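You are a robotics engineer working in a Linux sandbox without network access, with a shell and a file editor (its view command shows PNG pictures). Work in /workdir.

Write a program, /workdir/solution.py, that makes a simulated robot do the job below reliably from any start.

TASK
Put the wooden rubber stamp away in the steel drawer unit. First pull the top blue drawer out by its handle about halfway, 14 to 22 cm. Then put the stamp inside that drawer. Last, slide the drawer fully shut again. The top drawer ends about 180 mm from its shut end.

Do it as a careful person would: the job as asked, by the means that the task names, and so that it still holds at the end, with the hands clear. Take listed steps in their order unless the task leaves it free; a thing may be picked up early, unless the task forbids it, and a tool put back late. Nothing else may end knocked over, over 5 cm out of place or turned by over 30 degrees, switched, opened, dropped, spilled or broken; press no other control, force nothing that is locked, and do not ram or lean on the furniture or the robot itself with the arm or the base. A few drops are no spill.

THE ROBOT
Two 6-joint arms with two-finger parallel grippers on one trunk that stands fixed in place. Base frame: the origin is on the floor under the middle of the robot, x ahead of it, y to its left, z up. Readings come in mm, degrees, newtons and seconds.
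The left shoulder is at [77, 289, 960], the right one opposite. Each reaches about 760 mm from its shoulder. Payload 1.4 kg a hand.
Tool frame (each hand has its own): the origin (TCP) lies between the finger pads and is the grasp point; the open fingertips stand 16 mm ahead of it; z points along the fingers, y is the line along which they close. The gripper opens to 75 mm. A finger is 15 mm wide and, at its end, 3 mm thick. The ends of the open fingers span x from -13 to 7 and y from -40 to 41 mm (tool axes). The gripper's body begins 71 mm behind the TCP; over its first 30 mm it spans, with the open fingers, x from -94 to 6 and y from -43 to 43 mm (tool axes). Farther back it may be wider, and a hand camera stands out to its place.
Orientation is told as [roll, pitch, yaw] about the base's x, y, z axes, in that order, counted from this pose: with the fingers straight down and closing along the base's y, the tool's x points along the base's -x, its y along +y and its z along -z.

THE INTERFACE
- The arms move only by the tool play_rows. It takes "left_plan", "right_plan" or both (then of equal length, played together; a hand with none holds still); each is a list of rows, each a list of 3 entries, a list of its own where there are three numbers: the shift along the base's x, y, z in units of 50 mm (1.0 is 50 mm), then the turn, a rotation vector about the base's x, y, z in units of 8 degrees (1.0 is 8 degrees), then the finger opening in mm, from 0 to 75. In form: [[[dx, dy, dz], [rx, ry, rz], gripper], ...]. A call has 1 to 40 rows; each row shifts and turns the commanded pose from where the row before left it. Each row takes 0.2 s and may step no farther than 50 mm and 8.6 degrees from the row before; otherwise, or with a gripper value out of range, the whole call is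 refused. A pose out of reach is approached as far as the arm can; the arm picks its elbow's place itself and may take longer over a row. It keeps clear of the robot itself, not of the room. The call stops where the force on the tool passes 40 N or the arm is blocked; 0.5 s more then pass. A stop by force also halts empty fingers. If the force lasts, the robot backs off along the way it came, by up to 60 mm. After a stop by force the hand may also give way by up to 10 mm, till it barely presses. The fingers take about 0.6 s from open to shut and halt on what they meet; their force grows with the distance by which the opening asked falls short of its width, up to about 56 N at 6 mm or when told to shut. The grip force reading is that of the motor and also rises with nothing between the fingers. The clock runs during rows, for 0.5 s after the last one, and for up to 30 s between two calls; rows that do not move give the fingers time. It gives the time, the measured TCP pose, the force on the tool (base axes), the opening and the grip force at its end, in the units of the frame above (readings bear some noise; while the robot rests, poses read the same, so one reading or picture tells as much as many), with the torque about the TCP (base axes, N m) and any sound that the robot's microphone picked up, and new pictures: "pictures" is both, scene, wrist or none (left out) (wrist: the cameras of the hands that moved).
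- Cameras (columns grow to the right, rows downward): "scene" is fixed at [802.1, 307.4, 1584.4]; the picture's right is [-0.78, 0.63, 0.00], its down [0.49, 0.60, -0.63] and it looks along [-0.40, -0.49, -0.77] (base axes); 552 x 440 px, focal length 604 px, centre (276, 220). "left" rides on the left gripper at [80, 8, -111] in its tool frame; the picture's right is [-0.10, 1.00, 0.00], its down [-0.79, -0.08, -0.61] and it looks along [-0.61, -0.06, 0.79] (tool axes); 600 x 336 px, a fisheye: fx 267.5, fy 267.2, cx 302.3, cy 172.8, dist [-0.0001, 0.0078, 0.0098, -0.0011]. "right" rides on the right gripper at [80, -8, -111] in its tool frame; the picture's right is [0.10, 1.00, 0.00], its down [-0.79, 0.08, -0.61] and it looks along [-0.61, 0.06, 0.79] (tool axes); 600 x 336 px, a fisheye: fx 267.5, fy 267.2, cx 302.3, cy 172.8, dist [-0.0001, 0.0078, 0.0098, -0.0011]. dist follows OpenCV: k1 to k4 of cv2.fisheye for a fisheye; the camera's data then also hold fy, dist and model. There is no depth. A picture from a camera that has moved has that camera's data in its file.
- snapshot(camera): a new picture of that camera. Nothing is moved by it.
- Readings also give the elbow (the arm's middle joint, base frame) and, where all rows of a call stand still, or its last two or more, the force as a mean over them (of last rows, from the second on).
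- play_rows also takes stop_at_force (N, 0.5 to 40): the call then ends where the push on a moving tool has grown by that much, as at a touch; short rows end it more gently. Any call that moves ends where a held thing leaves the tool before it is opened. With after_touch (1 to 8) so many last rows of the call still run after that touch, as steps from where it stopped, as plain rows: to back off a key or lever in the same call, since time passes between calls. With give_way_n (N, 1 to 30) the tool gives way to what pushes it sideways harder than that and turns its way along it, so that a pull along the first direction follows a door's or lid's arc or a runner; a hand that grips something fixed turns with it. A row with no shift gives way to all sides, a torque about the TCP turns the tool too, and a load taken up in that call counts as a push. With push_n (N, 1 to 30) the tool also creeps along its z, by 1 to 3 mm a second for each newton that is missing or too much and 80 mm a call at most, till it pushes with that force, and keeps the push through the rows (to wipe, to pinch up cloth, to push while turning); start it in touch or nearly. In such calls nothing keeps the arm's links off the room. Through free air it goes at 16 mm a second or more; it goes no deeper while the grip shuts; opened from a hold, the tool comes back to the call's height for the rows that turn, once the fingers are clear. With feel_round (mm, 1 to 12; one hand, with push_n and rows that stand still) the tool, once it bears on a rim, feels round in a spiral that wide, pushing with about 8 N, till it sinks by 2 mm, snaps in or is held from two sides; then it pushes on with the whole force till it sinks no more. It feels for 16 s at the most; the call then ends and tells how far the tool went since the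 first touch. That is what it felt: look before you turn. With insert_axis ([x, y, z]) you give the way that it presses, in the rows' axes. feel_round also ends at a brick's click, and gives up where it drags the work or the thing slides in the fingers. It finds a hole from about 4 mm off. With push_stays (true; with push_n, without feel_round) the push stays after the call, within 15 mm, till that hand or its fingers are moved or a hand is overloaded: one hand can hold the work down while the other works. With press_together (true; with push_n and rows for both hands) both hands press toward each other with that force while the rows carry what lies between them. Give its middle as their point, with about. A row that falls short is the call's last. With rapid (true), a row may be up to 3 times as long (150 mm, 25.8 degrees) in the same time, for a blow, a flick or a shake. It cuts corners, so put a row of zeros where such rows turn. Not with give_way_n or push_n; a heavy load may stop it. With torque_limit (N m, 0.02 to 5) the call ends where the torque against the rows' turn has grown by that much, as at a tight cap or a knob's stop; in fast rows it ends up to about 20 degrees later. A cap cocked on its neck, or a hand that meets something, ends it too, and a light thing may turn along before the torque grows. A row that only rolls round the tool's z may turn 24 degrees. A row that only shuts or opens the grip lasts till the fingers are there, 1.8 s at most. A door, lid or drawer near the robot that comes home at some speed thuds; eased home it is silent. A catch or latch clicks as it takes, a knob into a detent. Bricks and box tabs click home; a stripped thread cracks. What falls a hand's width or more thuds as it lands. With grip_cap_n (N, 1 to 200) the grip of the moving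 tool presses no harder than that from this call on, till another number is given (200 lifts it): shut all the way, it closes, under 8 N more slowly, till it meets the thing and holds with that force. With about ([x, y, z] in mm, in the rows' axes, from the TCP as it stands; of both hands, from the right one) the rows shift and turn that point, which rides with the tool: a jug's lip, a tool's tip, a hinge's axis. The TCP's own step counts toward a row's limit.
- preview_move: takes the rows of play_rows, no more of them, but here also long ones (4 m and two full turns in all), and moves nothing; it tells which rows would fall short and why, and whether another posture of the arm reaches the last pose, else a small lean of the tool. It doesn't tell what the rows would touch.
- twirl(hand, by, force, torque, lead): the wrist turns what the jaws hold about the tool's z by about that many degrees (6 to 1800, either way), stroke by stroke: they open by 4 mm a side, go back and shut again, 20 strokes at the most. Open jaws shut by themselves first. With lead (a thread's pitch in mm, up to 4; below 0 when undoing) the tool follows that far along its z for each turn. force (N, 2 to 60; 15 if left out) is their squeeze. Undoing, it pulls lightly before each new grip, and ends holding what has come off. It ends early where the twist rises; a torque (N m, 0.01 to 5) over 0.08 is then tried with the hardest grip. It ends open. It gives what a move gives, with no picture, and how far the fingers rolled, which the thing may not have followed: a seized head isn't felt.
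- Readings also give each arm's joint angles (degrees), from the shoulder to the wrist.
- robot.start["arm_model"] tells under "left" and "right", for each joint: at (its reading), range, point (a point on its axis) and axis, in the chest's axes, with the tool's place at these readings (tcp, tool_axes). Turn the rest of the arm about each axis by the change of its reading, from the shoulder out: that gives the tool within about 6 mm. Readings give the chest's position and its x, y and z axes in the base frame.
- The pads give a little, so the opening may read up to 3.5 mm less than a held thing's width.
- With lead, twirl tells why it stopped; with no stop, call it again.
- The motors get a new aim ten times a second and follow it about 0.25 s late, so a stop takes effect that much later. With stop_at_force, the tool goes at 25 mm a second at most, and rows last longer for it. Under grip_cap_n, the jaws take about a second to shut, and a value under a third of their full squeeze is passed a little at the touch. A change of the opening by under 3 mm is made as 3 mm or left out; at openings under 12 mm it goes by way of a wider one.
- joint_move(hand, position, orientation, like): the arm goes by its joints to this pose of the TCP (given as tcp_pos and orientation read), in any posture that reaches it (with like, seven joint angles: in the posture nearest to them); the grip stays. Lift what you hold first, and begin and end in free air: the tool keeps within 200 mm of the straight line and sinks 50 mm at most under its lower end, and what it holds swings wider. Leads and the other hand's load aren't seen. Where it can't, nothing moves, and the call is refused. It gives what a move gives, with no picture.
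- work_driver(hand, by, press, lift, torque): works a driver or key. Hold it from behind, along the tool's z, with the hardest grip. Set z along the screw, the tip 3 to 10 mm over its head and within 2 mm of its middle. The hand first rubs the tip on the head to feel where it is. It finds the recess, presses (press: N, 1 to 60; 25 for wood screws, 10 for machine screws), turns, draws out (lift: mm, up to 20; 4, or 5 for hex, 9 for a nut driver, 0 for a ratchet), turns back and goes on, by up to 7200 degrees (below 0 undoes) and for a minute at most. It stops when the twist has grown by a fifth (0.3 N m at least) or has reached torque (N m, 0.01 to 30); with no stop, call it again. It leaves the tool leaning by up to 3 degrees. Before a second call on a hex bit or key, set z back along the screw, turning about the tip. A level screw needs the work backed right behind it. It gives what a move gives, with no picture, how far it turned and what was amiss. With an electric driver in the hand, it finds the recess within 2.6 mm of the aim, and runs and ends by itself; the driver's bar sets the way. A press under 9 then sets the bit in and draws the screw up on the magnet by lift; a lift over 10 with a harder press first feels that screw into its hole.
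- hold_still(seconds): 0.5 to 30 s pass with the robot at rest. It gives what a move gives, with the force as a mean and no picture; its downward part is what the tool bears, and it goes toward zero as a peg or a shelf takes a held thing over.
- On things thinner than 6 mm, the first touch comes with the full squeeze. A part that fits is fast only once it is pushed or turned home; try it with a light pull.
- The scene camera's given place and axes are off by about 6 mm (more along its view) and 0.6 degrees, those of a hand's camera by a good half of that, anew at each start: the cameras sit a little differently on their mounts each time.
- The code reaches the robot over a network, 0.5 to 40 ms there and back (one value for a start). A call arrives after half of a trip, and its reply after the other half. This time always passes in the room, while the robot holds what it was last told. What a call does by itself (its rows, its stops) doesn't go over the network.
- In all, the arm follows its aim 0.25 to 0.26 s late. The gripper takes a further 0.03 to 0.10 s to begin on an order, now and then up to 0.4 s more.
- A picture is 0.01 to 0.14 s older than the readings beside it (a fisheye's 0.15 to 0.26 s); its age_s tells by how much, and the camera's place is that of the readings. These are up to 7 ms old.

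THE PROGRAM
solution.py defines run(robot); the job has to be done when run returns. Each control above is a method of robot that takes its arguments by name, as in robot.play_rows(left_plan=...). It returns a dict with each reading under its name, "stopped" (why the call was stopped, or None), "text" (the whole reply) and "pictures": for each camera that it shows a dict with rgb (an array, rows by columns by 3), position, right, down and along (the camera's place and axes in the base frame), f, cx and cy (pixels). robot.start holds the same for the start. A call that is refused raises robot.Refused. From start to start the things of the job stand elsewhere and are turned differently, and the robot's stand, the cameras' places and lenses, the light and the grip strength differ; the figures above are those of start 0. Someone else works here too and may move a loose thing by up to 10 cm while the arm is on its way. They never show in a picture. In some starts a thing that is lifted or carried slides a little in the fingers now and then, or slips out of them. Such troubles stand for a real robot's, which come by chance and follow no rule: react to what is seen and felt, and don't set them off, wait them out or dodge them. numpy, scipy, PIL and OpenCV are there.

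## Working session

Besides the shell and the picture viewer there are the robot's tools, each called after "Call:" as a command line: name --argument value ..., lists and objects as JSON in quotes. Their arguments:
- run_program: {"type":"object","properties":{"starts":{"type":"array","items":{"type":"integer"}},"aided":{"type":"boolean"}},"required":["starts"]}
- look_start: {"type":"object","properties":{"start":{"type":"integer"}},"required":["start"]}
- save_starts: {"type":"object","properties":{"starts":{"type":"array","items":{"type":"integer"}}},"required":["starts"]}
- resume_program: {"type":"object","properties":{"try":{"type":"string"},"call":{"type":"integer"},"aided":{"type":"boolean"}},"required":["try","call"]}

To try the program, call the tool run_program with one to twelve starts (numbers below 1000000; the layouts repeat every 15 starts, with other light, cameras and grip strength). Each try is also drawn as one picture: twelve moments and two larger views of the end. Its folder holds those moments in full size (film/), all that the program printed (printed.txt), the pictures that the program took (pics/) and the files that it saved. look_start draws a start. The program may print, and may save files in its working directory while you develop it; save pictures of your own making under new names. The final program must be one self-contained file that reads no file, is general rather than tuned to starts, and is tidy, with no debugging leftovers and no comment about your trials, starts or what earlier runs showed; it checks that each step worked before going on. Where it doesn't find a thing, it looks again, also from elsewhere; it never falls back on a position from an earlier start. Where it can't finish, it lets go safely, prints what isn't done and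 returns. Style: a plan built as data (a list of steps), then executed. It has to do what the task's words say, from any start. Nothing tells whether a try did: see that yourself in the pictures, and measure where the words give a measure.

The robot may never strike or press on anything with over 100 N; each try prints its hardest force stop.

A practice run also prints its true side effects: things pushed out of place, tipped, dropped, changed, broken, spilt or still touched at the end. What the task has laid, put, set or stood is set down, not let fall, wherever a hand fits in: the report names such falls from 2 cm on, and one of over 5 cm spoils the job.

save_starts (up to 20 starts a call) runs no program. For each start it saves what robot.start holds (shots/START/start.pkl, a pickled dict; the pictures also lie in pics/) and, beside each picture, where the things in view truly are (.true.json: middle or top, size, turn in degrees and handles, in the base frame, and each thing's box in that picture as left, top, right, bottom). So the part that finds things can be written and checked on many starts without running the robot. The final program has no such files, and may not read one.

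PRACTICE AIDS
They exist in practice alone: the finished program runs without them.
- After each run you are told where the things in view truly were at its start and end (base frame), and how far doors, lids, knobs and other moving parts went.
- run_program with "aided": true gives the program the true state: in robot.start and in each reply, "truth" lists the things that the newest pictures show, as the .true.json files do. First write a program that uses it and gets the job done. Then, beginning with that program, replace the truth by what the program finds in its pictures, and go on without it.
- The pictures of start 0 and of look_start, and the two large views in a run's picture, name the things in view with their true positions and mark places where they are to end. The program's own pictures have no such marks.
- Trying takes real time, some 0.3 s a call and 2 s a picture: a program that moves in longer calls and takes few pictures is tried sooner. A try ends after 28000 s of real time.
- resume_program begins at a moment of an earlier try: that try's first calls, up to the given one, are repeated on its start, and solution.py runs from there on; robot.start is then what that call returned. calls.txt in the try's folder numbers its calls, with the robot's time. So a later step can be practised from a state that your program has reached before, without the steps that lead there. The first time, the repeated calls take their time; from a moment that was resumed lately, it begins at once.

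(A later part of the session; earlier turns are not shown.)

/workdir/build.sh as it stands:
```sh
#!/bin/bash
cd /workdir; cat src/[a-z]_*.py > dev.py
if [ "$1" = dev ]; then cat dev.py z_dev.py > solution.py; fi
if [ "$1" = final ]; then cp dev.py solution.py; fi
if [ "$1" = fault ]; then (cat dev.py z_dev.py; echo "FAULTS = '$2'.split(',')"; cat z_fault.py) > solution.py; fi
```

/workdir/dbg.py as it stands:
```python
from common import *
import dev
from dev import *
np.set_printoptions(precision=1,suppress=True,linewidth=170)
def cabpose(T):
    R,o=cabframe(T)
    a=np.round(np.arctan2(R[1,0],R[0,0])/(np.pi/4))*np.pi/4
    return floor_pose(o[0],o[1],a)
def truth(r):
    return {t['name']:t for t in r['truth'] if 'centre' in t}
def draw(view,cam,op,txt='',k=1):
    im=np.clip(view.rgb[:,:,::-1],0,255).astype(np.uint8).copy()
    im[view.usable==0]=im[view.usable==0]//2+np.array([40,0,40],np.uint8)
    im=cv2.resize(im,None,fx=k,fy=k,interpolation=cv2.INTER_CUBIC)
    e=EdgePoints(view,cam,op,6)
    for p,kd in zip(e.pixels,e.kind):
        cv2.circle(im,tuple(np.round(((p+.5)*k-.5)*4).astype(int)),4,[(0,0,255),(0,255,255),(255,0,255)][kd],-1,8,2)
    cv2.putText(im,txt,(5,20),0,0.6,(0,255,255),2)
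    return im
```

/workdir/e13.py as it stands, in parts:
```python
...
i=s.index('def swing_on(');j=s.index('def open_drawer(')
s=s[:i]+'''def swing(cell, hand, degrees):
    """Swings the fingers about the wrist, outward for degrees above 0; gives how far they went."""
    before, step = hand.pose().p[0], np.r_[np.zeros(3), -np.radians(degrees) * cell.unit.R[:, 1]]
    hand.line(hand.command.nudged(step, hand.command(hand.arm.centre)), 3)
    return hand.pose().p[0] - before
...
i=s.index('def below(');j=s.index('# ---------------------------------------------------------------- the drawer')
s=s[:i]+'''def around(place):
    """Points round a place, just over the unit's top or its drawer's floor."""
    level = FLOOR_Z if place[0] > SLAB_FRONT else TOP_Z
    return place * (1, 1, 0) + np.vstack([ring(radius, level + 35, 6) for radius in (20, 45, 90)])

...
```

Call:
run_program --starts '[720000,731236,742502,753753,765004,776255,787506,798757,810008,821259,832510,843761]'

```text
start 720000: the program ran to its end; ended at 166 s after 82 calls; force stops 0; side effects: none; picture: runs/033_start720000/film.png
truly, at the start (base frame, mm): top drawer middle [528.0, -203.0, 593.0], slid to 0.0 (shut 0.0, open 360.0); rubber stamp middle [583.0, -106.0, 784.0], turned -62.0 degrees
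truly, at the end (base frame, mm): top drawer middle [528.0, -203.0, 593.0], slid to -0.0 (shut 0.0, open 360.0); rubber stamp middle [426.0, -264.0, 584.0], turned -122.0 degrees; red reject tray middle [678.0, -411.0, 780.0], turned -135.0 degrees
truly, parts that move: top drawer slides from 0 (shut) to 360 (open) mm: 0 at the start, 0 to 180.4 on the way, -0 at the end; middle drawer slides from 0 (shut) to 360 (open) mm: 0 at the start, 0 to 0 on the way, 0 at the end; spray bottle trigger turns from 0 (shut) to 20 (open) degrees: -0 at the start, -0 to -0 on the way, -0 at the end; kitchen scale tare button slides from 0 (shut) to 2 (open) mm: -0 at the start, -0 to -0 on the way, -0 at the end
The stamp is in the top drawer, and the drawer is shut.

start 731236: the program ran to its end; ended at 159 s after 93 calls; force stops 0; side effects: none; picture: runs/033_start731236/film.png
truly, at the start (base frame, mm): top drawer middle [617.0, 30.0, 593.0], slid to 0.0 (shut 0.0, open 360.0); rubber stamp middle [584.0, -84.0, 784.0], turned 114.0 degrees; spray bottle trigger middle [737.0, 205.0, 970.0], turned to -0.0 degrees (shut 0.0, open 20.0); spray bottle middle [774.0, 205.0, 880.0], turned 0.0 degrees; red reject tray middle [764.0, 30.0, 780.0], turned -90.0 degrees
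truly, at the end (base frame, mm): top drawer middle [617.0, 30.0, 593.0], slid to -0.0 (shut 0.0, open 360.0)
truly, parts that move: top drawer slides from 0 (shut) to 360 (open) mm: 0 at the start, 0 to 178.3 on the way, -0 at the end; spray bottle trigger turns from 0 (shut) to 20 (open) degrees: -0 at the start, -0 to -0 on the way, -0 at the end; middle drawer slides from 0 (shut) to 360 (open) mm: 0 at the start, 0 to 0 on the way, 0 at the end
The stamp is in the top drawer, and the drawer is shut.

start 742502: the program ran to its end; ended at 164 s after 94 calls; force stops 0; side effects: none; picture: runs/033_start742502/film.png
truly, at the start (base frame, mm): top drawer middle [556.0, 104.0, 593.0], slid to 0.0 (shut 0.0, open 360.0); rubber stamp middle [622.0, 197.0, 784.0], turned -60.0 degrees; kitchen scale tare button middle [416.0, 480.0, 769.0], slid to -0.0 (shut 0.0, open 2.0); spray bottle trigger middle [623.0, 418.0, 970.0], turned to -0.0 degrees (shut 0.0, open 20.0)
truly, at the end (base frame, mm): top drawer middle [556.0, 104.0, 593.0], slid to -0.0 (shut 0.0, open 360.0); kitchen scale middle [438.0, 580.0, 759.0], turned -45.0 degrees; ink pad middle [322.0, 710.0, 758.0], turned -45.0 degrees; spray bottle middle [649.0, 444.0, 880.0], turned 45.0 degrees
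truly, parts that move: top drawer slides from 0 (shut) to 360 (open) mm: 0 at the start, 0 to 182.2 on the way, -0 at the end; kitchen scale tare button slides from 0 (shut) to 2 (open) mm: -0 at the start, -0 to -0 on the way, -0 at the end; spray bottle trigger turns from 0 (shut) to 20 (open) degrees: -0 at the start, -0 to -0 on the way, -0 at the end; belt stop button slides from 0 (shut) to 4 (open) mm: -0 at the start, -0 to -0 on the way, -0 at the end; belt start button slides from 0 (shut) to 4 (open) mm: -0 at the start, -0 to -0 on the way, -0 at the end; belt speed dial turns from 0 (shut) to 180 (open) degrees: 0 at the start, 0 to 0 on the way, 0 at the end; middle drawer slides from 0 (shut) to 360 (open) mm: 0 at the start, 0 to 0 on the way, 0 at the end
put the stamp in the drawer: no place to look from
put the stamp in the drawer: no place to look from
The stamp is in the top drawer, and the drawer is shut.

start 753753: the program ran to its end; ended at 159 s after 86 calls; force stops 0; side effects: none; picture: runs/033_start753753/film.png
truly, at the start (base frame, mm): top drawer middle [528.0, -203.0, 593.0], slid to 0.0 (shut 0.0, open 360.0); rubber stamp middle [456.0, -364.0, 784.0], turned 73.0 degrees; red reject tray middle [612.0, -477.0, 780.0], turned -135.0 degrees; spray bottle trigger middle [717.0, -334.0, 970.0], turned to -0.0 degrees (shut 0.0, open 20.0); spray bottle middle [743.0, -360.0, 880.0], turned -45.0 degrees
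truly, at the end (base frame, mm): top drawer middle [528.0, -203.0, 593.0], slid to -0.0 (shut 0.0, open 360.0); rubber stamp middle [406.0, -264.0, 584.0], turned 132.0 degrees; red reject tray middle [612.0, -477.0, 780.0], turned -135.0 degrees; spray bottle trigger middle [717.0, -334.0, 970.0], turned to -0.0 degrees (shut 0.0, open 20.0)
truly, parts that move: top drawer slides from 0 (shut) to 360 (open) mm: 0 at the start, 0 to 181.8 on the way, -0 at the end; spray bottle trigger turns from 0 (shut) to 20 (open) degrees: -0 at the start, -0 to -0 on the way, -0 at the end; middle drawer slides from 0 (shut) to 360 (open) mm: 0 at the start, 0 to 0 on the way, 0 at the end
The stamp is in the top drawer, and the drawer is shut.

start 765004: the program ran to its end; ended at 137 s after 76 calls; force stops 0; side effects: none; picture: runs/033_start765004/film.png
truly, at the start (base frame, mm): top drawer middle [280.0, -417.0, 593.0], slid to 0.0 (shut 0.0, open 360.0); rubber stamp middle [316.0, -353.0, 784.0], turned -91.0 degrees; spray bottle trigger middle [372.0, -643.0, 970.0], turned to -0.0 degrees (shut 0.0, open 20.0); spray bottle middle [372.0, -680.0, 880.0], turned -90.0 degrees; red reject tray middle [197.0, -670.0, 780.0], turned 180.0 degrees; kitchen scale tare button middle [645.0, -584.0, 769.0], slid to -0.0 (shut 0.0, open 2.0)
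truly, at the end (base frame, mm): top drawer middle [280.0, -417.0, 593.0], slid to -0.0 (shut 0.0, open 360.0); rubber stamp middle [340.0, -376.0, 596.0], turned -61.0 degrees; spray bottle trigger middle [372.0, -643.0, 970.0], turned to -0.0 degrees (shut 0.0, open 20.0); spray bottle middle [372.0, -680.0, 880.0], turned -90.0 degrees; red reject tray middle [197.0, -670.0, 780.0], turned 180.0 degrees; kitchen scale tare button middle [645.0, -584.0, 769.0], slid to -0.0 (shut 0.0, open 2.0)
truly, parts that move: top drawer slides from 0 (shut) to 360 (open) mm: 0 at the start, 0 to 182.4 on the way, -0 at the end; spray bottle trigger turns from 0 (shut) to 20 (open) degrees: -0 at the start, -0 to -0 on the way, -0 at the end; kitchen scale tare button slides from 0 (shut) to 2 (open) mm: -0 at the start, -0 to -0 on the way, -0 at the end; middle drawer slides from 0 (shut) to 360 (open) mm: 0 at the start, 0 to 0 on the way, 0 at the end
The stamp is in the top drawer, and the drawer is shut.

start 776255: the program ran to its end; ended at 160 s after 85 calls; force stops 0; side effects: none; picture: runs/033_start776255/film.png
truly, at the start (base frame, mm): top drawer middle [528.0, -61.0, 593.0], slid to 0.0 (shut 0.0, open 360.0); rubber stamp middle [501.0, -57.0, 784.0], turned 165.0 degrees; red reject tray middle [684.0, -217.0, 780.0], turned -135.0 degrees; spray bottle trigger middle [788.0, -74.0, 970.0], turned to -0.0 degrees (shut 0.0, open 20.0)
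truly, at the end (base frame, mm): top drawer middle [528.0, -61.0, 593.0], slid to -0.0 (shut 0.0, open 360.0)
truly, parts that move: top drawer slides from 0 (shut) to 360 (open) mm: 0 at the start, 0 to 181.3 on the way, -0 at the end; spray bottle trigger turns from 0 (shut) to 20 (open) degrees: -0 at the start, -0 to -0 on the way, -0 at the end; middle drawer slides from 0 (shut) to 360 (open) mm: 0 at the start, 0 to 0 on the way, 0 at the end; kitchen scale tare button slides from 0 (shut) to 2 (open) mm: -0 at the start, -0 to -0 on the way, -0 at the end
The stamp is in the top drawer, and the drawer is shut.

start 787506: the program ran to its end; ended at 180 s after 105 calls; force stops 0; side effects: none; picture: runs/033_start787506/film.png
truly, at the start (base frame, mm): top drawer middle [567.0, 80.0, 593.0], slid to 0.0 (shut 0.0, open 360.0); rubber stamp middle [491.0, -40.0, 784.0], turned 155.0 degrees; spray bottle trigger middle [693.0, 255.0, 970.0], turned to -0.0 degrees (shut 0.0, open 20.0)
truly, at the end (base frame, mm): top drawer middle [567.0, 80.0, 593.0], slid to -0.0 (shut 0.0, open 360.0); spray bottle trigger middle [693.0, 255.0, 970.0], turned to -0.0 degrees (shut 0.0, open 20.0)
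truly, parts that move: top drawer slides from 0 (shut) to 360 (open) mm: 0 at the start, 0 to 163 on the way, -0 at the end; spray bottle trigger turns from 0 (shut) to 20 (open) degrees: -0 at the start, -0 to -0 on the way, -0 at the end; middle drawer slides from 0 (shut) to 360 (open) mm: 0 at the start, 0 to 0 on the way, 0 at the end
The stamp is in the top drawer, and the drawer is shut.

start 798757: the program ran to its end; ended at 144 s after 80 calls; force stops 0; side effects: none; picture: runs/033_start798757/film.png
truly, at the start (base frame, mm): top drawer middle [563.0, -167.0, 593.0], slid to 0.0 (shut 0.0, open 360.0); rubber stamp middle [485.0, -170.0, 784.0], turned 28.0 degrees
truly, at the end (base frame, mm): top drawer middle [563.0, -167.0, 593.0], slid to -0.0 (shut 0.0, open 360.0); rubber stamp middle [440.0, -228.0, 584.0], turned 57.0 degrees
truly, parts that move: top drawer slides from 0 (shut) to 360 (open) mm: 0 at the start, 0 to 181.8 on the way, -0 at the end; middle drawer slides from 0 (shut) to 360 (open) mm: 0 at the start, 0 to 0 on the way, 0 at the end; spray bottle trigger turns from 0 (shut) to 20 (open) degrees: -0 at the start, -0 to -0 on the way, -0 at the end
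The stamp is in the top drawer, and the drawer is shut.

start 810008: the program ran to its end; ended at 158 s after 83 calls; force stops 0; side effects: none; picture: runs/033_start810008/film.png
truly, at the start (base frame, mm): top drawer middle [528.0, -203.0, 593.0], slid to 0.0 (shut 0.0, open 360.0); rubber stamp middle [619.0, -179.0, 784.0], turned 143.0 degrees
truly, at the end (base frame, mm): top drawer middle [528.0, -203.0, 593.0], slid to -0.0 (shut 0.0, open 360.0); rubber stamp middle [417.0, -274.0, 584.0], turned 84.0 degrees
truly, parts that move: top drawer slides from 0 (shut) to 360 (open) mm: 0 at the start, 0 to 180.5 on the way, -0 at the end; middle drawer slides from 0 (shut) to 360 (open) mm: 0 at the start, 0 to 0 on the way, 0 at the end; spray bottle trigger turns from 0 (shut) to 20 (open) degrees: -0 at the start, -0 to -0 on the way, -0 at the end; kitchen scale tare button slides from 0 (shut) to 2 (open) mm: -0 at the start, -0 to -0 on the way, -0 at the end
The stamp is in the top drawer, and the drawer is shut.

start 821259: the program ran to its end; ended at 160 s after 85 calls; force stops 0; side effects: none; picture: runs/033_start821259/film.png
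truly, at the start (base frame, mm): top drawer middle [563.0, -97.0, 593.0], slid to 0.0 (shut 0.0, open 360.0); rubber stamp middle [585.0, -229.0, 784.0], turned 77.0 degrees; red reject tray middle [654.0, -364.0, 780.0], turned -135.0 degrees; spray bottle trigger middle [759.0, -221.0, 970.0], turned to -0.0 degrees (shut 0.0, open 20.0); spray bottle middle [785.0, -247.0, 880.0], turned -45.0 degrees
truly, at the end (base frame, mm): top drawer middle [563.0, -97.0, 593.0], slid to -0.0 (shut 0.0, open 360.0); rubber stamp middle [440.0, -156.0, 584.0], turned 146.0 degrees; red reject tray middle [654.0, -364.0, 780.0], turned -135.0 degrees
truly, parts that move: top drawer slides from 0 (shut) to 360 (open) mm: 0 at the start, 0 to 182.3 on the way, -0 at the end; spray bottle trigger turns from 0 (shut) to 20 (open) degrees: -0 at the start, -0 to -0 on the way, -0 at the end; middle drawer slides from 0 (shut) to 360 (open) mm: 0 at the start, 0 to 0 on the way, 0 at the end; kitchen scale tare button slides from 0 (shut) to 2 (open) mm: -0 at the start, -0 to -0 on the way, -0 at the end
The stamp is in the top drawer, and the drawer is shut.

start 832510: the program ran to its end; ended at 166 s after 86 calls; force stops 0; side effects: none; picture: runs/033_start832510/film.png
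truly, at the start (base frame, mm): top drawer middle [528.0, -132.0, 593.0], slid to 0.0 (shut 0.0, open 360.0); rubber stamp middle [381.0, -121.0, 784.0], turned -124.0 degrees; red reject tray middle [658.0, -361.0, 780.0], turned -135.0 degrees; spray bottle trigger middle [762.0, -218.0, 970.0], turned to -0.0 degrees (shut 0.0, open 20.0)
truly, at the end (base frame, mm): top drawer middle [528.0, -132.0, 593.0], slid to -0.0 (shut 0.0, open 360.0); rubber stamp middle [399.0, -182.0, 584.0], turned -93.0 degrees; red reject tray middle [658.0, -361.0, 780.0], turned -135.0 degrees
truly, parts that move: top drawer slides from 0 (shut) to 360 (open) mm: 0 at the start, 0 to 181.6 on the way, -0 at the end; spray bottle trigger turns from 0 (shut) to 20 (open) degrees: -0 at the start, -0 to -0 on the way, -0 at the end; middle drawer slides from 0 (shut) to 360 (open) mm: 0 at the start, 0 to 0 on the way, 0 at the end
The stamp is in the top drawer, and the drawer is shut.

start 843761: the program ran to its end; ended at 134 s after 74 calls; force stops 0; side effects: none; picture: runs/033_start843761/film.png
truly, at the start (base frame, mm): top drawer middle [280.0, -467.0, 593.0], slid to 0.0 (shut 0.0, open 360.0); rubber stamp middle [282.0, -448.0, 784.0], turned -4.0 degrees; spray bottle trigger middle [455.0, -612.0, 970.0], turned to -0.0 degrees (shut 0.0, open 20.0); red reject tray middle [280.0, -638.0, 780.0], turned -180.0 degrees; spray bottle middle [455.0, -648.0, 880.0], turned -90.0 degrees
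truly, at the end (base frame, mm): top drawer middle [280.0, -467.0, 593.0], slid to -0.0 (shut 0.0, open 360.0); rubber stamp middle [357.0, -426.0, 596.0], turned 26.0 degrees; spray bottle trigger middle [455.0, -612.0, 970.0], turned to -0.0 degrees (shut 0.0, open 20.0); spray bottle middle [455.0, -648.0, 880.0], turned -90.0 degrees; red reject tray middle [280.0, -638.0, 780.0], turned -180.0 degrees
truly, parts that move: top drawer slides from 0 (shut) to 360 (open) mm: 0 at the start, 0 to 184.4 on the way, -0 at the end; spray bottle trigger turns from 0 (shut) to 20 (open) degrees: -0 at the start, -0 to -0 on the way, -0 at the end; middle drawer slides from 0 (shut) to 360 (open) mm: 0 at the start, 0 to 0 on the way, 0 at the end
The stamp is in the top drawer, and the drawer is shut.
```

View /workdir/runs/033_start742502/film.png

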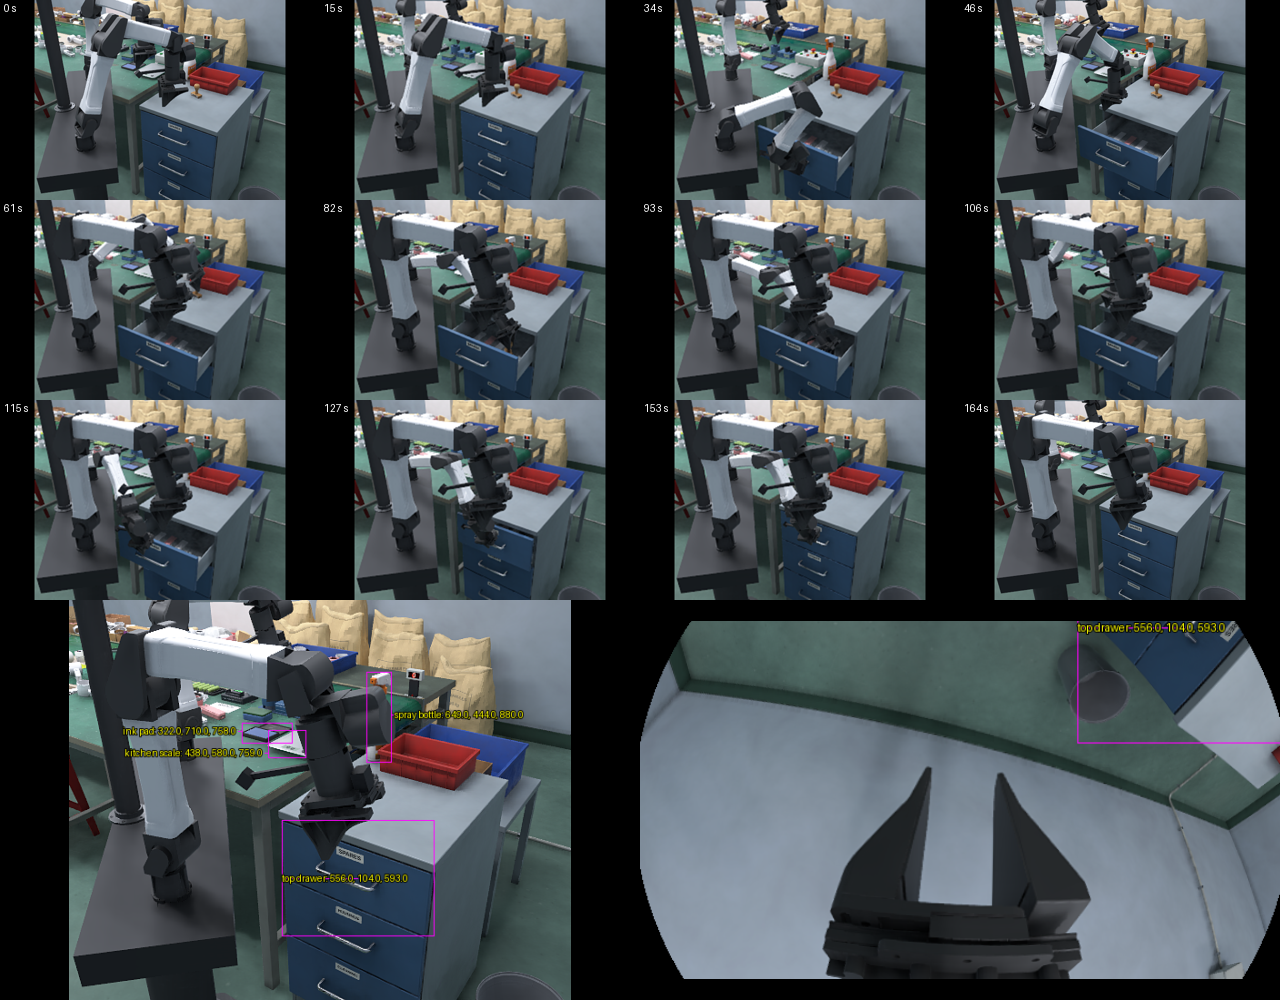

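```bash
cd /workdir && cat runs/033_start742502/calls.txt | cut -c1-200; ls runs/033_start742502 runs/033_start742502/pics; cat lk.py; cat z_dev.py
```

```text
1 0.6 s snapshot
2 0.7 s snapshot
3 0.8 s snapshot
4 14.5 s play_rows
5 18.3 s play_rows
6 19.0 s play_rows
7 19.0 s snapshot
8 22.3 s play_rows
9 23.0 s play_rows
10 23.0 s snapshot
11 25.3 s play_rows
12 26.0 s play_rows
13 26.0 s snapshot
14 28.4 s play_rows
15 29.5 s play_rows
16 33.0 s play_rows
17 33.7 s play_rows
18 34.5 s play_rows
19 35.6 s play_rows
20 37.3 s play_rows
21 44.4 s play_rows
22 45.1 s play_rows
23 45.1 s snapshot
24 46.0 s snapshot
25 50.9 s play_rows
26 54.4 s play_rows
27 55.1 s play_rows
28 55.1 s snapshot
29 57.8 s play_rows
30 58.5 s play_rows
31 58.5 s snapshot
32 61.0 s play_rows
33 61.8 s play_rows
34 61.8 s snapshot
35 63.2 s play_rows
36 64.0 s play_rows
37 65.1 s play_rows
38 66.8 s play_rows
39 67.5 s play_rows
40 68.2 s play_rows
41 68.3 s snapshot
42 74.5 s play_rows
43 75.2 s play_rows
44 75.2 s snapshot
45 78.6 s play_rows
46 79.3 s play_rows
47 79.3 s snapshot
48 82.1 s play_rows
49 82.8 s play_rows
50 82.8 s snapshot
51 85.5 s play_rows
52 86.2 s play_rows
53 87.3 s play_rows
54 88.4 s play_rows
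55 89.5 s play_rows
56 90.6 s play_rows
57 91.8 s play_rows
58 92.9 s play_rows
59 93.6 s play_rows
60 95.5 s play_rows
61 99.1 s play_rows
62 99.8 s play_rows
63 99.8 s snapshot
64 100.3 s snapshot
65 101.7 s play_rows
66 102.4 s play_rows
67 105.0 s play_rows
68 105.7 s play_rows
69 105.7 s snapshot
70 106.5 s snapshot
71 107.5 s play_rows
72 108.2 s play_rows
73 108.2 s snapshot
74 114.9 s play_rows
75 115.6 s play_rows
76 115.6 s snapshot
77 118.2 s play_rows
78 119.0 s play_rows
79 119.0 s snapshot
80 121.0 s play_rows
81 121.9 s play_rows
82 122.8 s play_rows
83 123.5 s play_rows
84 127.5 s play_rows
85 129.0 s play_rows
86 134.5 s play_rows
87 140.0 s play_rows
88 145.5 s play_rows
89 151.1 s play_rows
90 153.4 s play_rows
91 155.1 s play_rows
92 155.8 s play_rows
93 155.8 s snapshot
94 164.2 s play_rows
runs/033_start742502:
calls.txt
film
film.png
pics
printed.txt
solution.py

runs/033_start742502/pics:
000_left.json
000_left.png
000_right.json
000_right.png
000_scene.json
000_scene.png
001_scene.json
001_scene.png
002_left.json
002_left.png
003_right.json
003_right.png
008_right.json
008_right.png
012_right.json
012_right.png
015_right.json
015_right.png
028_right.json
028_right.png
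029_scene.json
029_scene.png
034_left.json
034_left.png
037_left.json
037_left.png
041_left.json
041_left.png
049_left.json
049_left.png
053_left.json
053_left.png
056_left.json
056_left.png
060_left.json
060_left.png
076_left.json
076_left.png
077_scene.json
077_scene.png
083_left.json
083_left.png
084_scene.json
084_scene.png
087_left.json
087_left.png
091_left.json
091_left.png
094_left.json
094_left.png
113_left.json
113_left.png
from dbg import *
import sys
def getlog(run): return pickle.load(open(f'runs/{run}/log.pkl','rb'))
def view_at(L,k):
    j=k
    while L[j][0]=='snapshot': j-=1
    return View({**L[j][2],'pictures':L[k][2]['pictures']},L[k][1]['camera'])
def show(run,ks,wood=False):
    L,E=getlog(run);ims=[]
    for k in ks:
        v=view_at(L,k);e=[e for e in E if e[0]=='look' and e[1]==k]
        if e:
            e=e[0];cam=Pose(e[3],e[4]);im=draw(v,cam,e[5],f'{run} {k}')
            for s in E:
                if s[0]=='stamp' and s[1]==k and s[3] is not None:
                    for part in (KNOB,NECK,BLOCK,LABEL):
                        cv2.polylines(im,[cv2.convexHull(v.pixels(cam,Pose(*s[3])(part)).astype(np.int32))],True,(0,255,0),1)
        else: im=np.clip(v.rgb[:,:,::-1],0,255).astype(np.uint8)
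        ims.append(im)
        if wood: ims.append(cv2.cvtColor((wood_share(v)*255).astype(np.uint8),cv2.COLOR_GRAY2BGR))
    return ims
if __name__=='__main__':
    ims=[]
    for a in sys.argv[1:]:
        run,ks=a.split(':');w=ks.endswith('w');ims+=show(run,map(int,ks.rstrip('w').split(',')),w)
    cv2.imwrite('t.png',mont(ims,2 if len(ims)<=8 else 3))


# ======================= development instrumentation (not part of the final program)
import pickle as _pk, time as _tm, traceback as _tb, builtins as _bi
np.set_printoptions(precision=1, suppress=True, linewidth=170)
_LOG, _EV, _F = [], [], open("trace.txt", "w") if False else None
def _say(*a):
    global _F
    if _F is None: _F = open("trace.txt", "w")
    _bi.print(*a, file=_F, flush=True)
def print(*a):
    _bi.print(*a); _say("PRINT", *a)
class _Spy:
    def __init__(s, robot):
        s._r, s.start, s.Refused = robot, robot.start, robot.Refused
        _LOG.append(("start", {}, robot.start))
    def __getattr__(s, name):
        f = getattr(s._r, name)
        def call(**k):
            r = f(**k); _LOG.append((name, k, r)); return r
        return call
def _true(name):
    for _, _, r in _LOG[::-1][:2]:
        for t in r.get("truth", []):
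            if t["name"] == name and "centre" in t: return t
def _trueunit():
    d = [t for t in _LOG[0][2].get("truth", []) if t["name"] == "top drawer" and "axis" in t]
    if not d: return None
    d = d[0]; a = np.round(np.arctan2(d["axis"][1], d["axis"][0]) / (np.pi / 4)) * np.pi / 4
    return floor_pose(d["handles"][0][0], d["handles"][0][1], a)
def _wrap(owner, name, after):
    f = getattr(owner, name) if not isinstance(owner, dict) else owner[name]
    def g(*a, **k):
        t = _tm.process_time(); r = f(*a, **k); after(r, _tm.process_time() - t, *a, **k); return r
    if isinstance(owner, dict): owner[name] = g
    else: setattr(owner, name, g)
def _play(r, dt, h, poses, *a, **k):
    rd = h.read(); R = h.cell.reading
    U = h.cell.unit.R if h.cell.unit else np.eye(3)
    d = _true("top drawer")
    extra = [l for l in R["text"].split("\n") if l and not l.startswith(("left_", "right_", "chest", "clock")) and "joints allow" not in l]
    _say(len(_LOG) - 1, h.name[0], "t%.1f" % R["clock"], "at", h.pose().p if h.cell.unit else rd.p, "lag", (rd.p - h.command.p) @ U, "%.1fd" % rd.apart(h.command)[1],
         "F", np.array(R[h.name + "_force"]) @ U, "w", R[h.name + "_width"], "op", d and d.get("now"), r or "", extra or "")
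_wrap(Hand, "play", _play)
def _solve(r, dt, fit, camera, opening, *a, **k):
    global _last; _last = r
_wrap(UnitFit, "solve", _solve)
def _look(r, dt, c, h, *a, **k):
    d = _true("top drawer")
    _EV.append(("look", len(_LOG) - 1, h.name, r[1].p, r[1].R, c.opening, r[2]))
    _say("  LOOK", len(_LOG) - 1, r[2], "n%.0f s%.2f m%.2f" % (_last.score(), _last.share(), _last.share(_last.moves)), "op %.1f" % c.opening, "true", d and d.get("now"), "shift", h.shift @ c.unit.R,
         "twist", np.degrees(Rotation.from_matrix(h.twist).as_rotvec()) @ c.unit.R, "%.1fs" % dt)
_wrap(Cell, "look", _look)
def _truestamp():
    t, U = _true("rubber stamp"), _trueunit()
    return t and U and U.inverse()(t["centre"])
def _mid(p):
    c = p(STAMP_POINTS); return (c.min(0) + c.max(0)) / 2
def _fs(r, dt, view, *a):
    _EV.append(("stamp", len(_LOG) - 1, view.name, r and (r.pose.p, r.pose.R)))
    _say("  STAMP", view.name, r and (_mid(r.pose), r.rest, r.in_drawer, round(float(r.overlap), 2), round(r.share_seen, 2)), "true", _truestamp(), "%.1fs" % dt)
_wrap(globals(), "find_stamp", _fs)
def _fo(r, dt, view, camera, guess):
    tool = camera @ view.mount.inverse(); held = tool.inverse() @ r[0]
    _EV.append(("stamp", len(_LOG) - 1, view.name, (r[0].p, r[0].R)))
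    _say("  FOLLOW", _mid(r[0]), "ov %.2f" % r[1], "in tool", held.p, "tilt %.1f" % np.degrees(np.arccos(min(r[0].R[2, 2], 1))), "true", _truestamp(), "%.1fs" % dt)
_wrap(globals(), "follow_stamp", _fo)
def _short(r):
    if isinstance(r, Hand): return r.name
    if isinstance(r, Pose): return (r.p, "z", r.R[:, 2].round(2).tolist(), "x", r.R[:, 0].round(2).tolist())
    if isinstance(r, np.ndarray) and r.shape == (3, 3): return ("z", r[:, 2].round(2).tolist(), "x", r[:, 0].round(2).tolist())
    if isinstance(r, tuple): return [_short(x) for x in r]
    if isinstance(r, list): return len(r)
    return round(float(r), 2) if isinstance(r, (float, np.floating, np.integer)) else r
for _n in [n for n in list(globals()) if n.startswith("plan_")]:
    _wrap(globals(), _n, lambda r, dt, *a, _n=_n, **k: None if _n == "plan_set_down" and len(a) > 4 else _say("  " + _n, _short(r), "%.1fs" % dt))
_wrap(Hand, "route", lambda r, dt, *a, **k: _say("  route %.1fs" % dt))
def _fu(r, dt, *a):
    U = _trueunit()
    _say("  UNIT", r and (r[0].p, [(v.name, round(w, 2)) for v, _, w in r[1]]), "err", r and U and np.array(r[0].apart(U)), "%.1fs" % dt)
_wrap(globals(), "find_unit", _fu)
_run = run
def run(robot):
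    try:
        _run(_Spy(robot))
    except Exception:
        print(_tb.format_exc()[-900:])
    _pk.dump((_LOG, _EV), open("log.pkl", "wb"))
```

```bash
cd /workdir && python - <<'E'
import cv2,numpy as np
d='runs/033_start742502/pics/'
ims=[cv2.imread(d+n) for n in ['060_left.png','076_left.png','077_scene.png','083_left.png','084_scene.png','087_left.png']]
ims=[cv2.copyMakeBorder(i,0,440-i.shape[0],0,600-i.shape[1],cv2.BORDER_CONSTANT) for i in ims]
cv2.imwrite('t.png',np.vstack([np.hstack(ims[i:i+2]) for i in (0,2,4)]))
E
./build.sh dev
```

```text
(no output)
```

View /workdir/t.png

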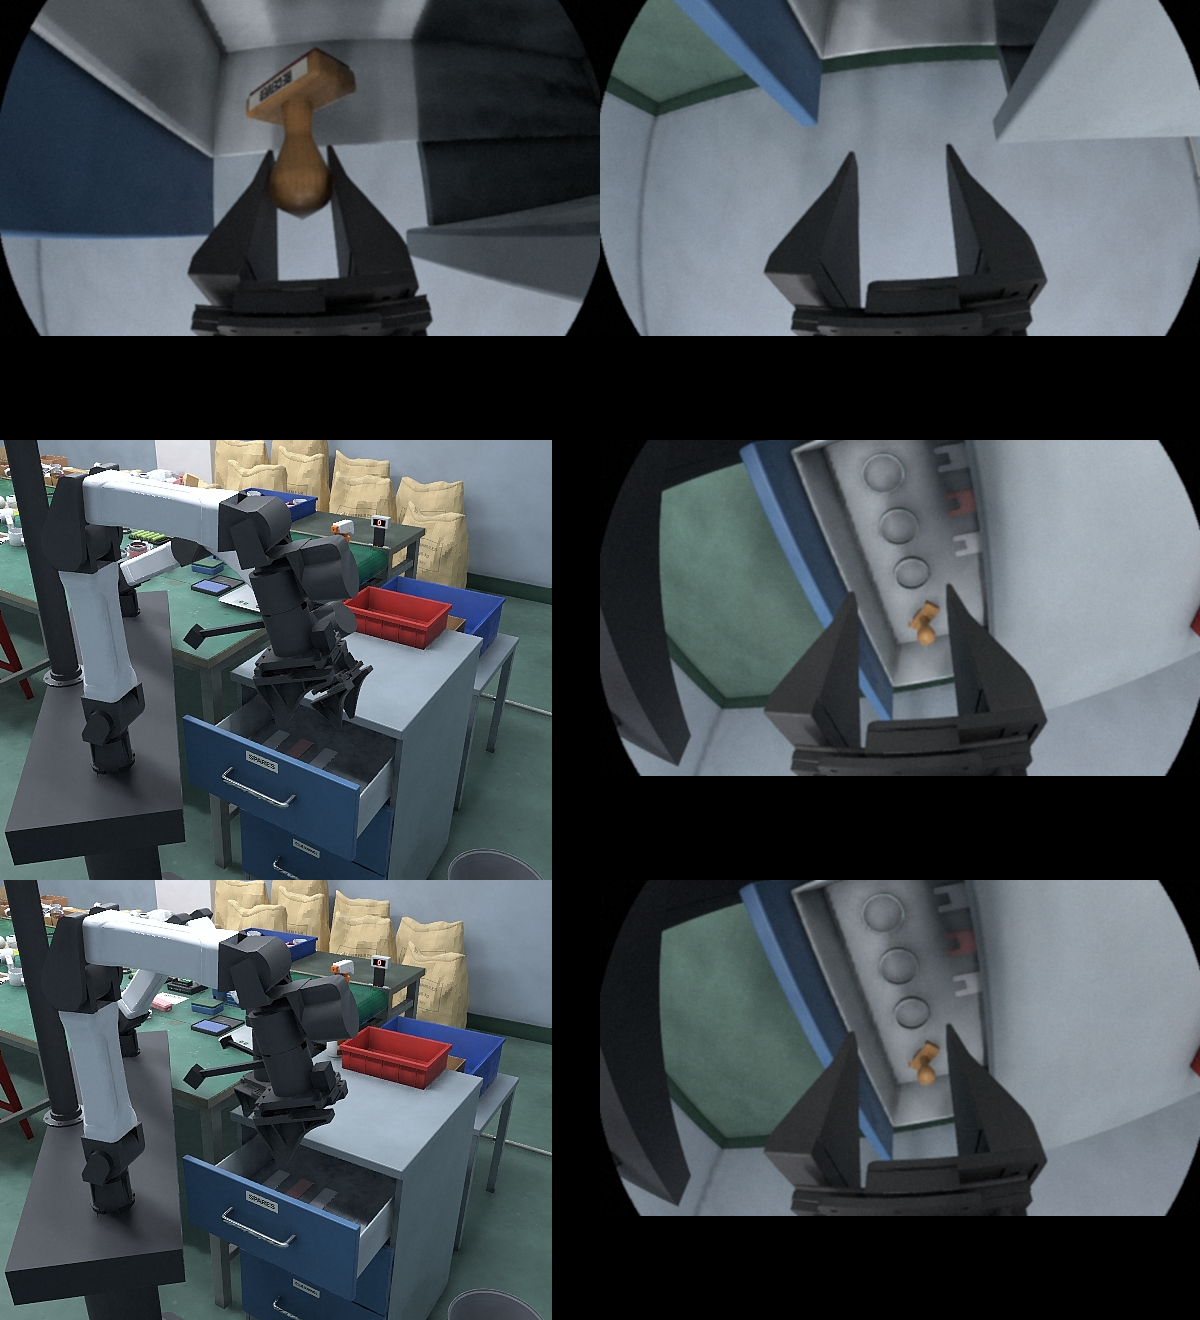

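Call:
run_program --starts '[742502]'

```text
start 742502: the program ran to its end; ended at 164 s after 96 calls; force stops 0; side effects: none; picture: runs/034_start742502/film.png
truly, at the start (base frame, mm): top drawer middle [556.0, 104.0, 593.0], slid to 0.0 (shut 0.0, open 360.0); rubber stamp middle [622.0, 197.0, 784.0], turned -60.0 degrees; kitchen scale tare button middle [416.0, 480.0, 769.0], slid to -0.0 (shut 0.0, open 2.0); spray bottle trigger middle [623.0, 418.0, 970.0], turned to -0.0 degrees (shut 0.0, open 20.0)
truly, at the end (base frame, mm): top drawer middle [556.0, 104.0, 593.0], slid to -0.0 (shut 0.0, open 360.0); kitchen scale middle [438.0, 580.0, 759.0], turned -45.0 degrees; ink pad middle [322.0, 710.0, 758.0], turned -45.0 degrees; spray bottle middle [649.0, 444.0, 880.0], turned 45.0 degrees
truly, parts that move: top drawer slides from 0 (shut) to 360 (open) mm: 0 at the start, 0 to 180.6 on the way, -0 at the end; kitchen scale tare button slides from 0 (shut) to 2 (open) mm: -0 at the start, -0 to -0 on the way, -0 at the end; spray bottle trigger turns from 0 (shut) to 20 (open) degrees: -0 at the start, -0 to -0 on the way, -0 at the end; belt stop button slides from 0 (shut) to 4 (open) mm: -0 at the start, -0 to -0 on the way, -0 at the end; belt start button slides from 0 (shut) to 4 (open) mm: -0 at the start, -0 to -0 on the way, -0 at the end; belt speed dial turns from 0 (shut) to 180 (open) degrees: 0 at the start, 0 to 0 on the way, 0 at the end; middle drawer slides from 0 (shut) to 360 (open) mm: 0 at the start, 0 to 0 on the way, 0 at the end
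put the stamp in the drawer: no place to look from
put the stamp in the drawer: no place to look from
The stamp is in the top drawer, and the drawer is shut.
```

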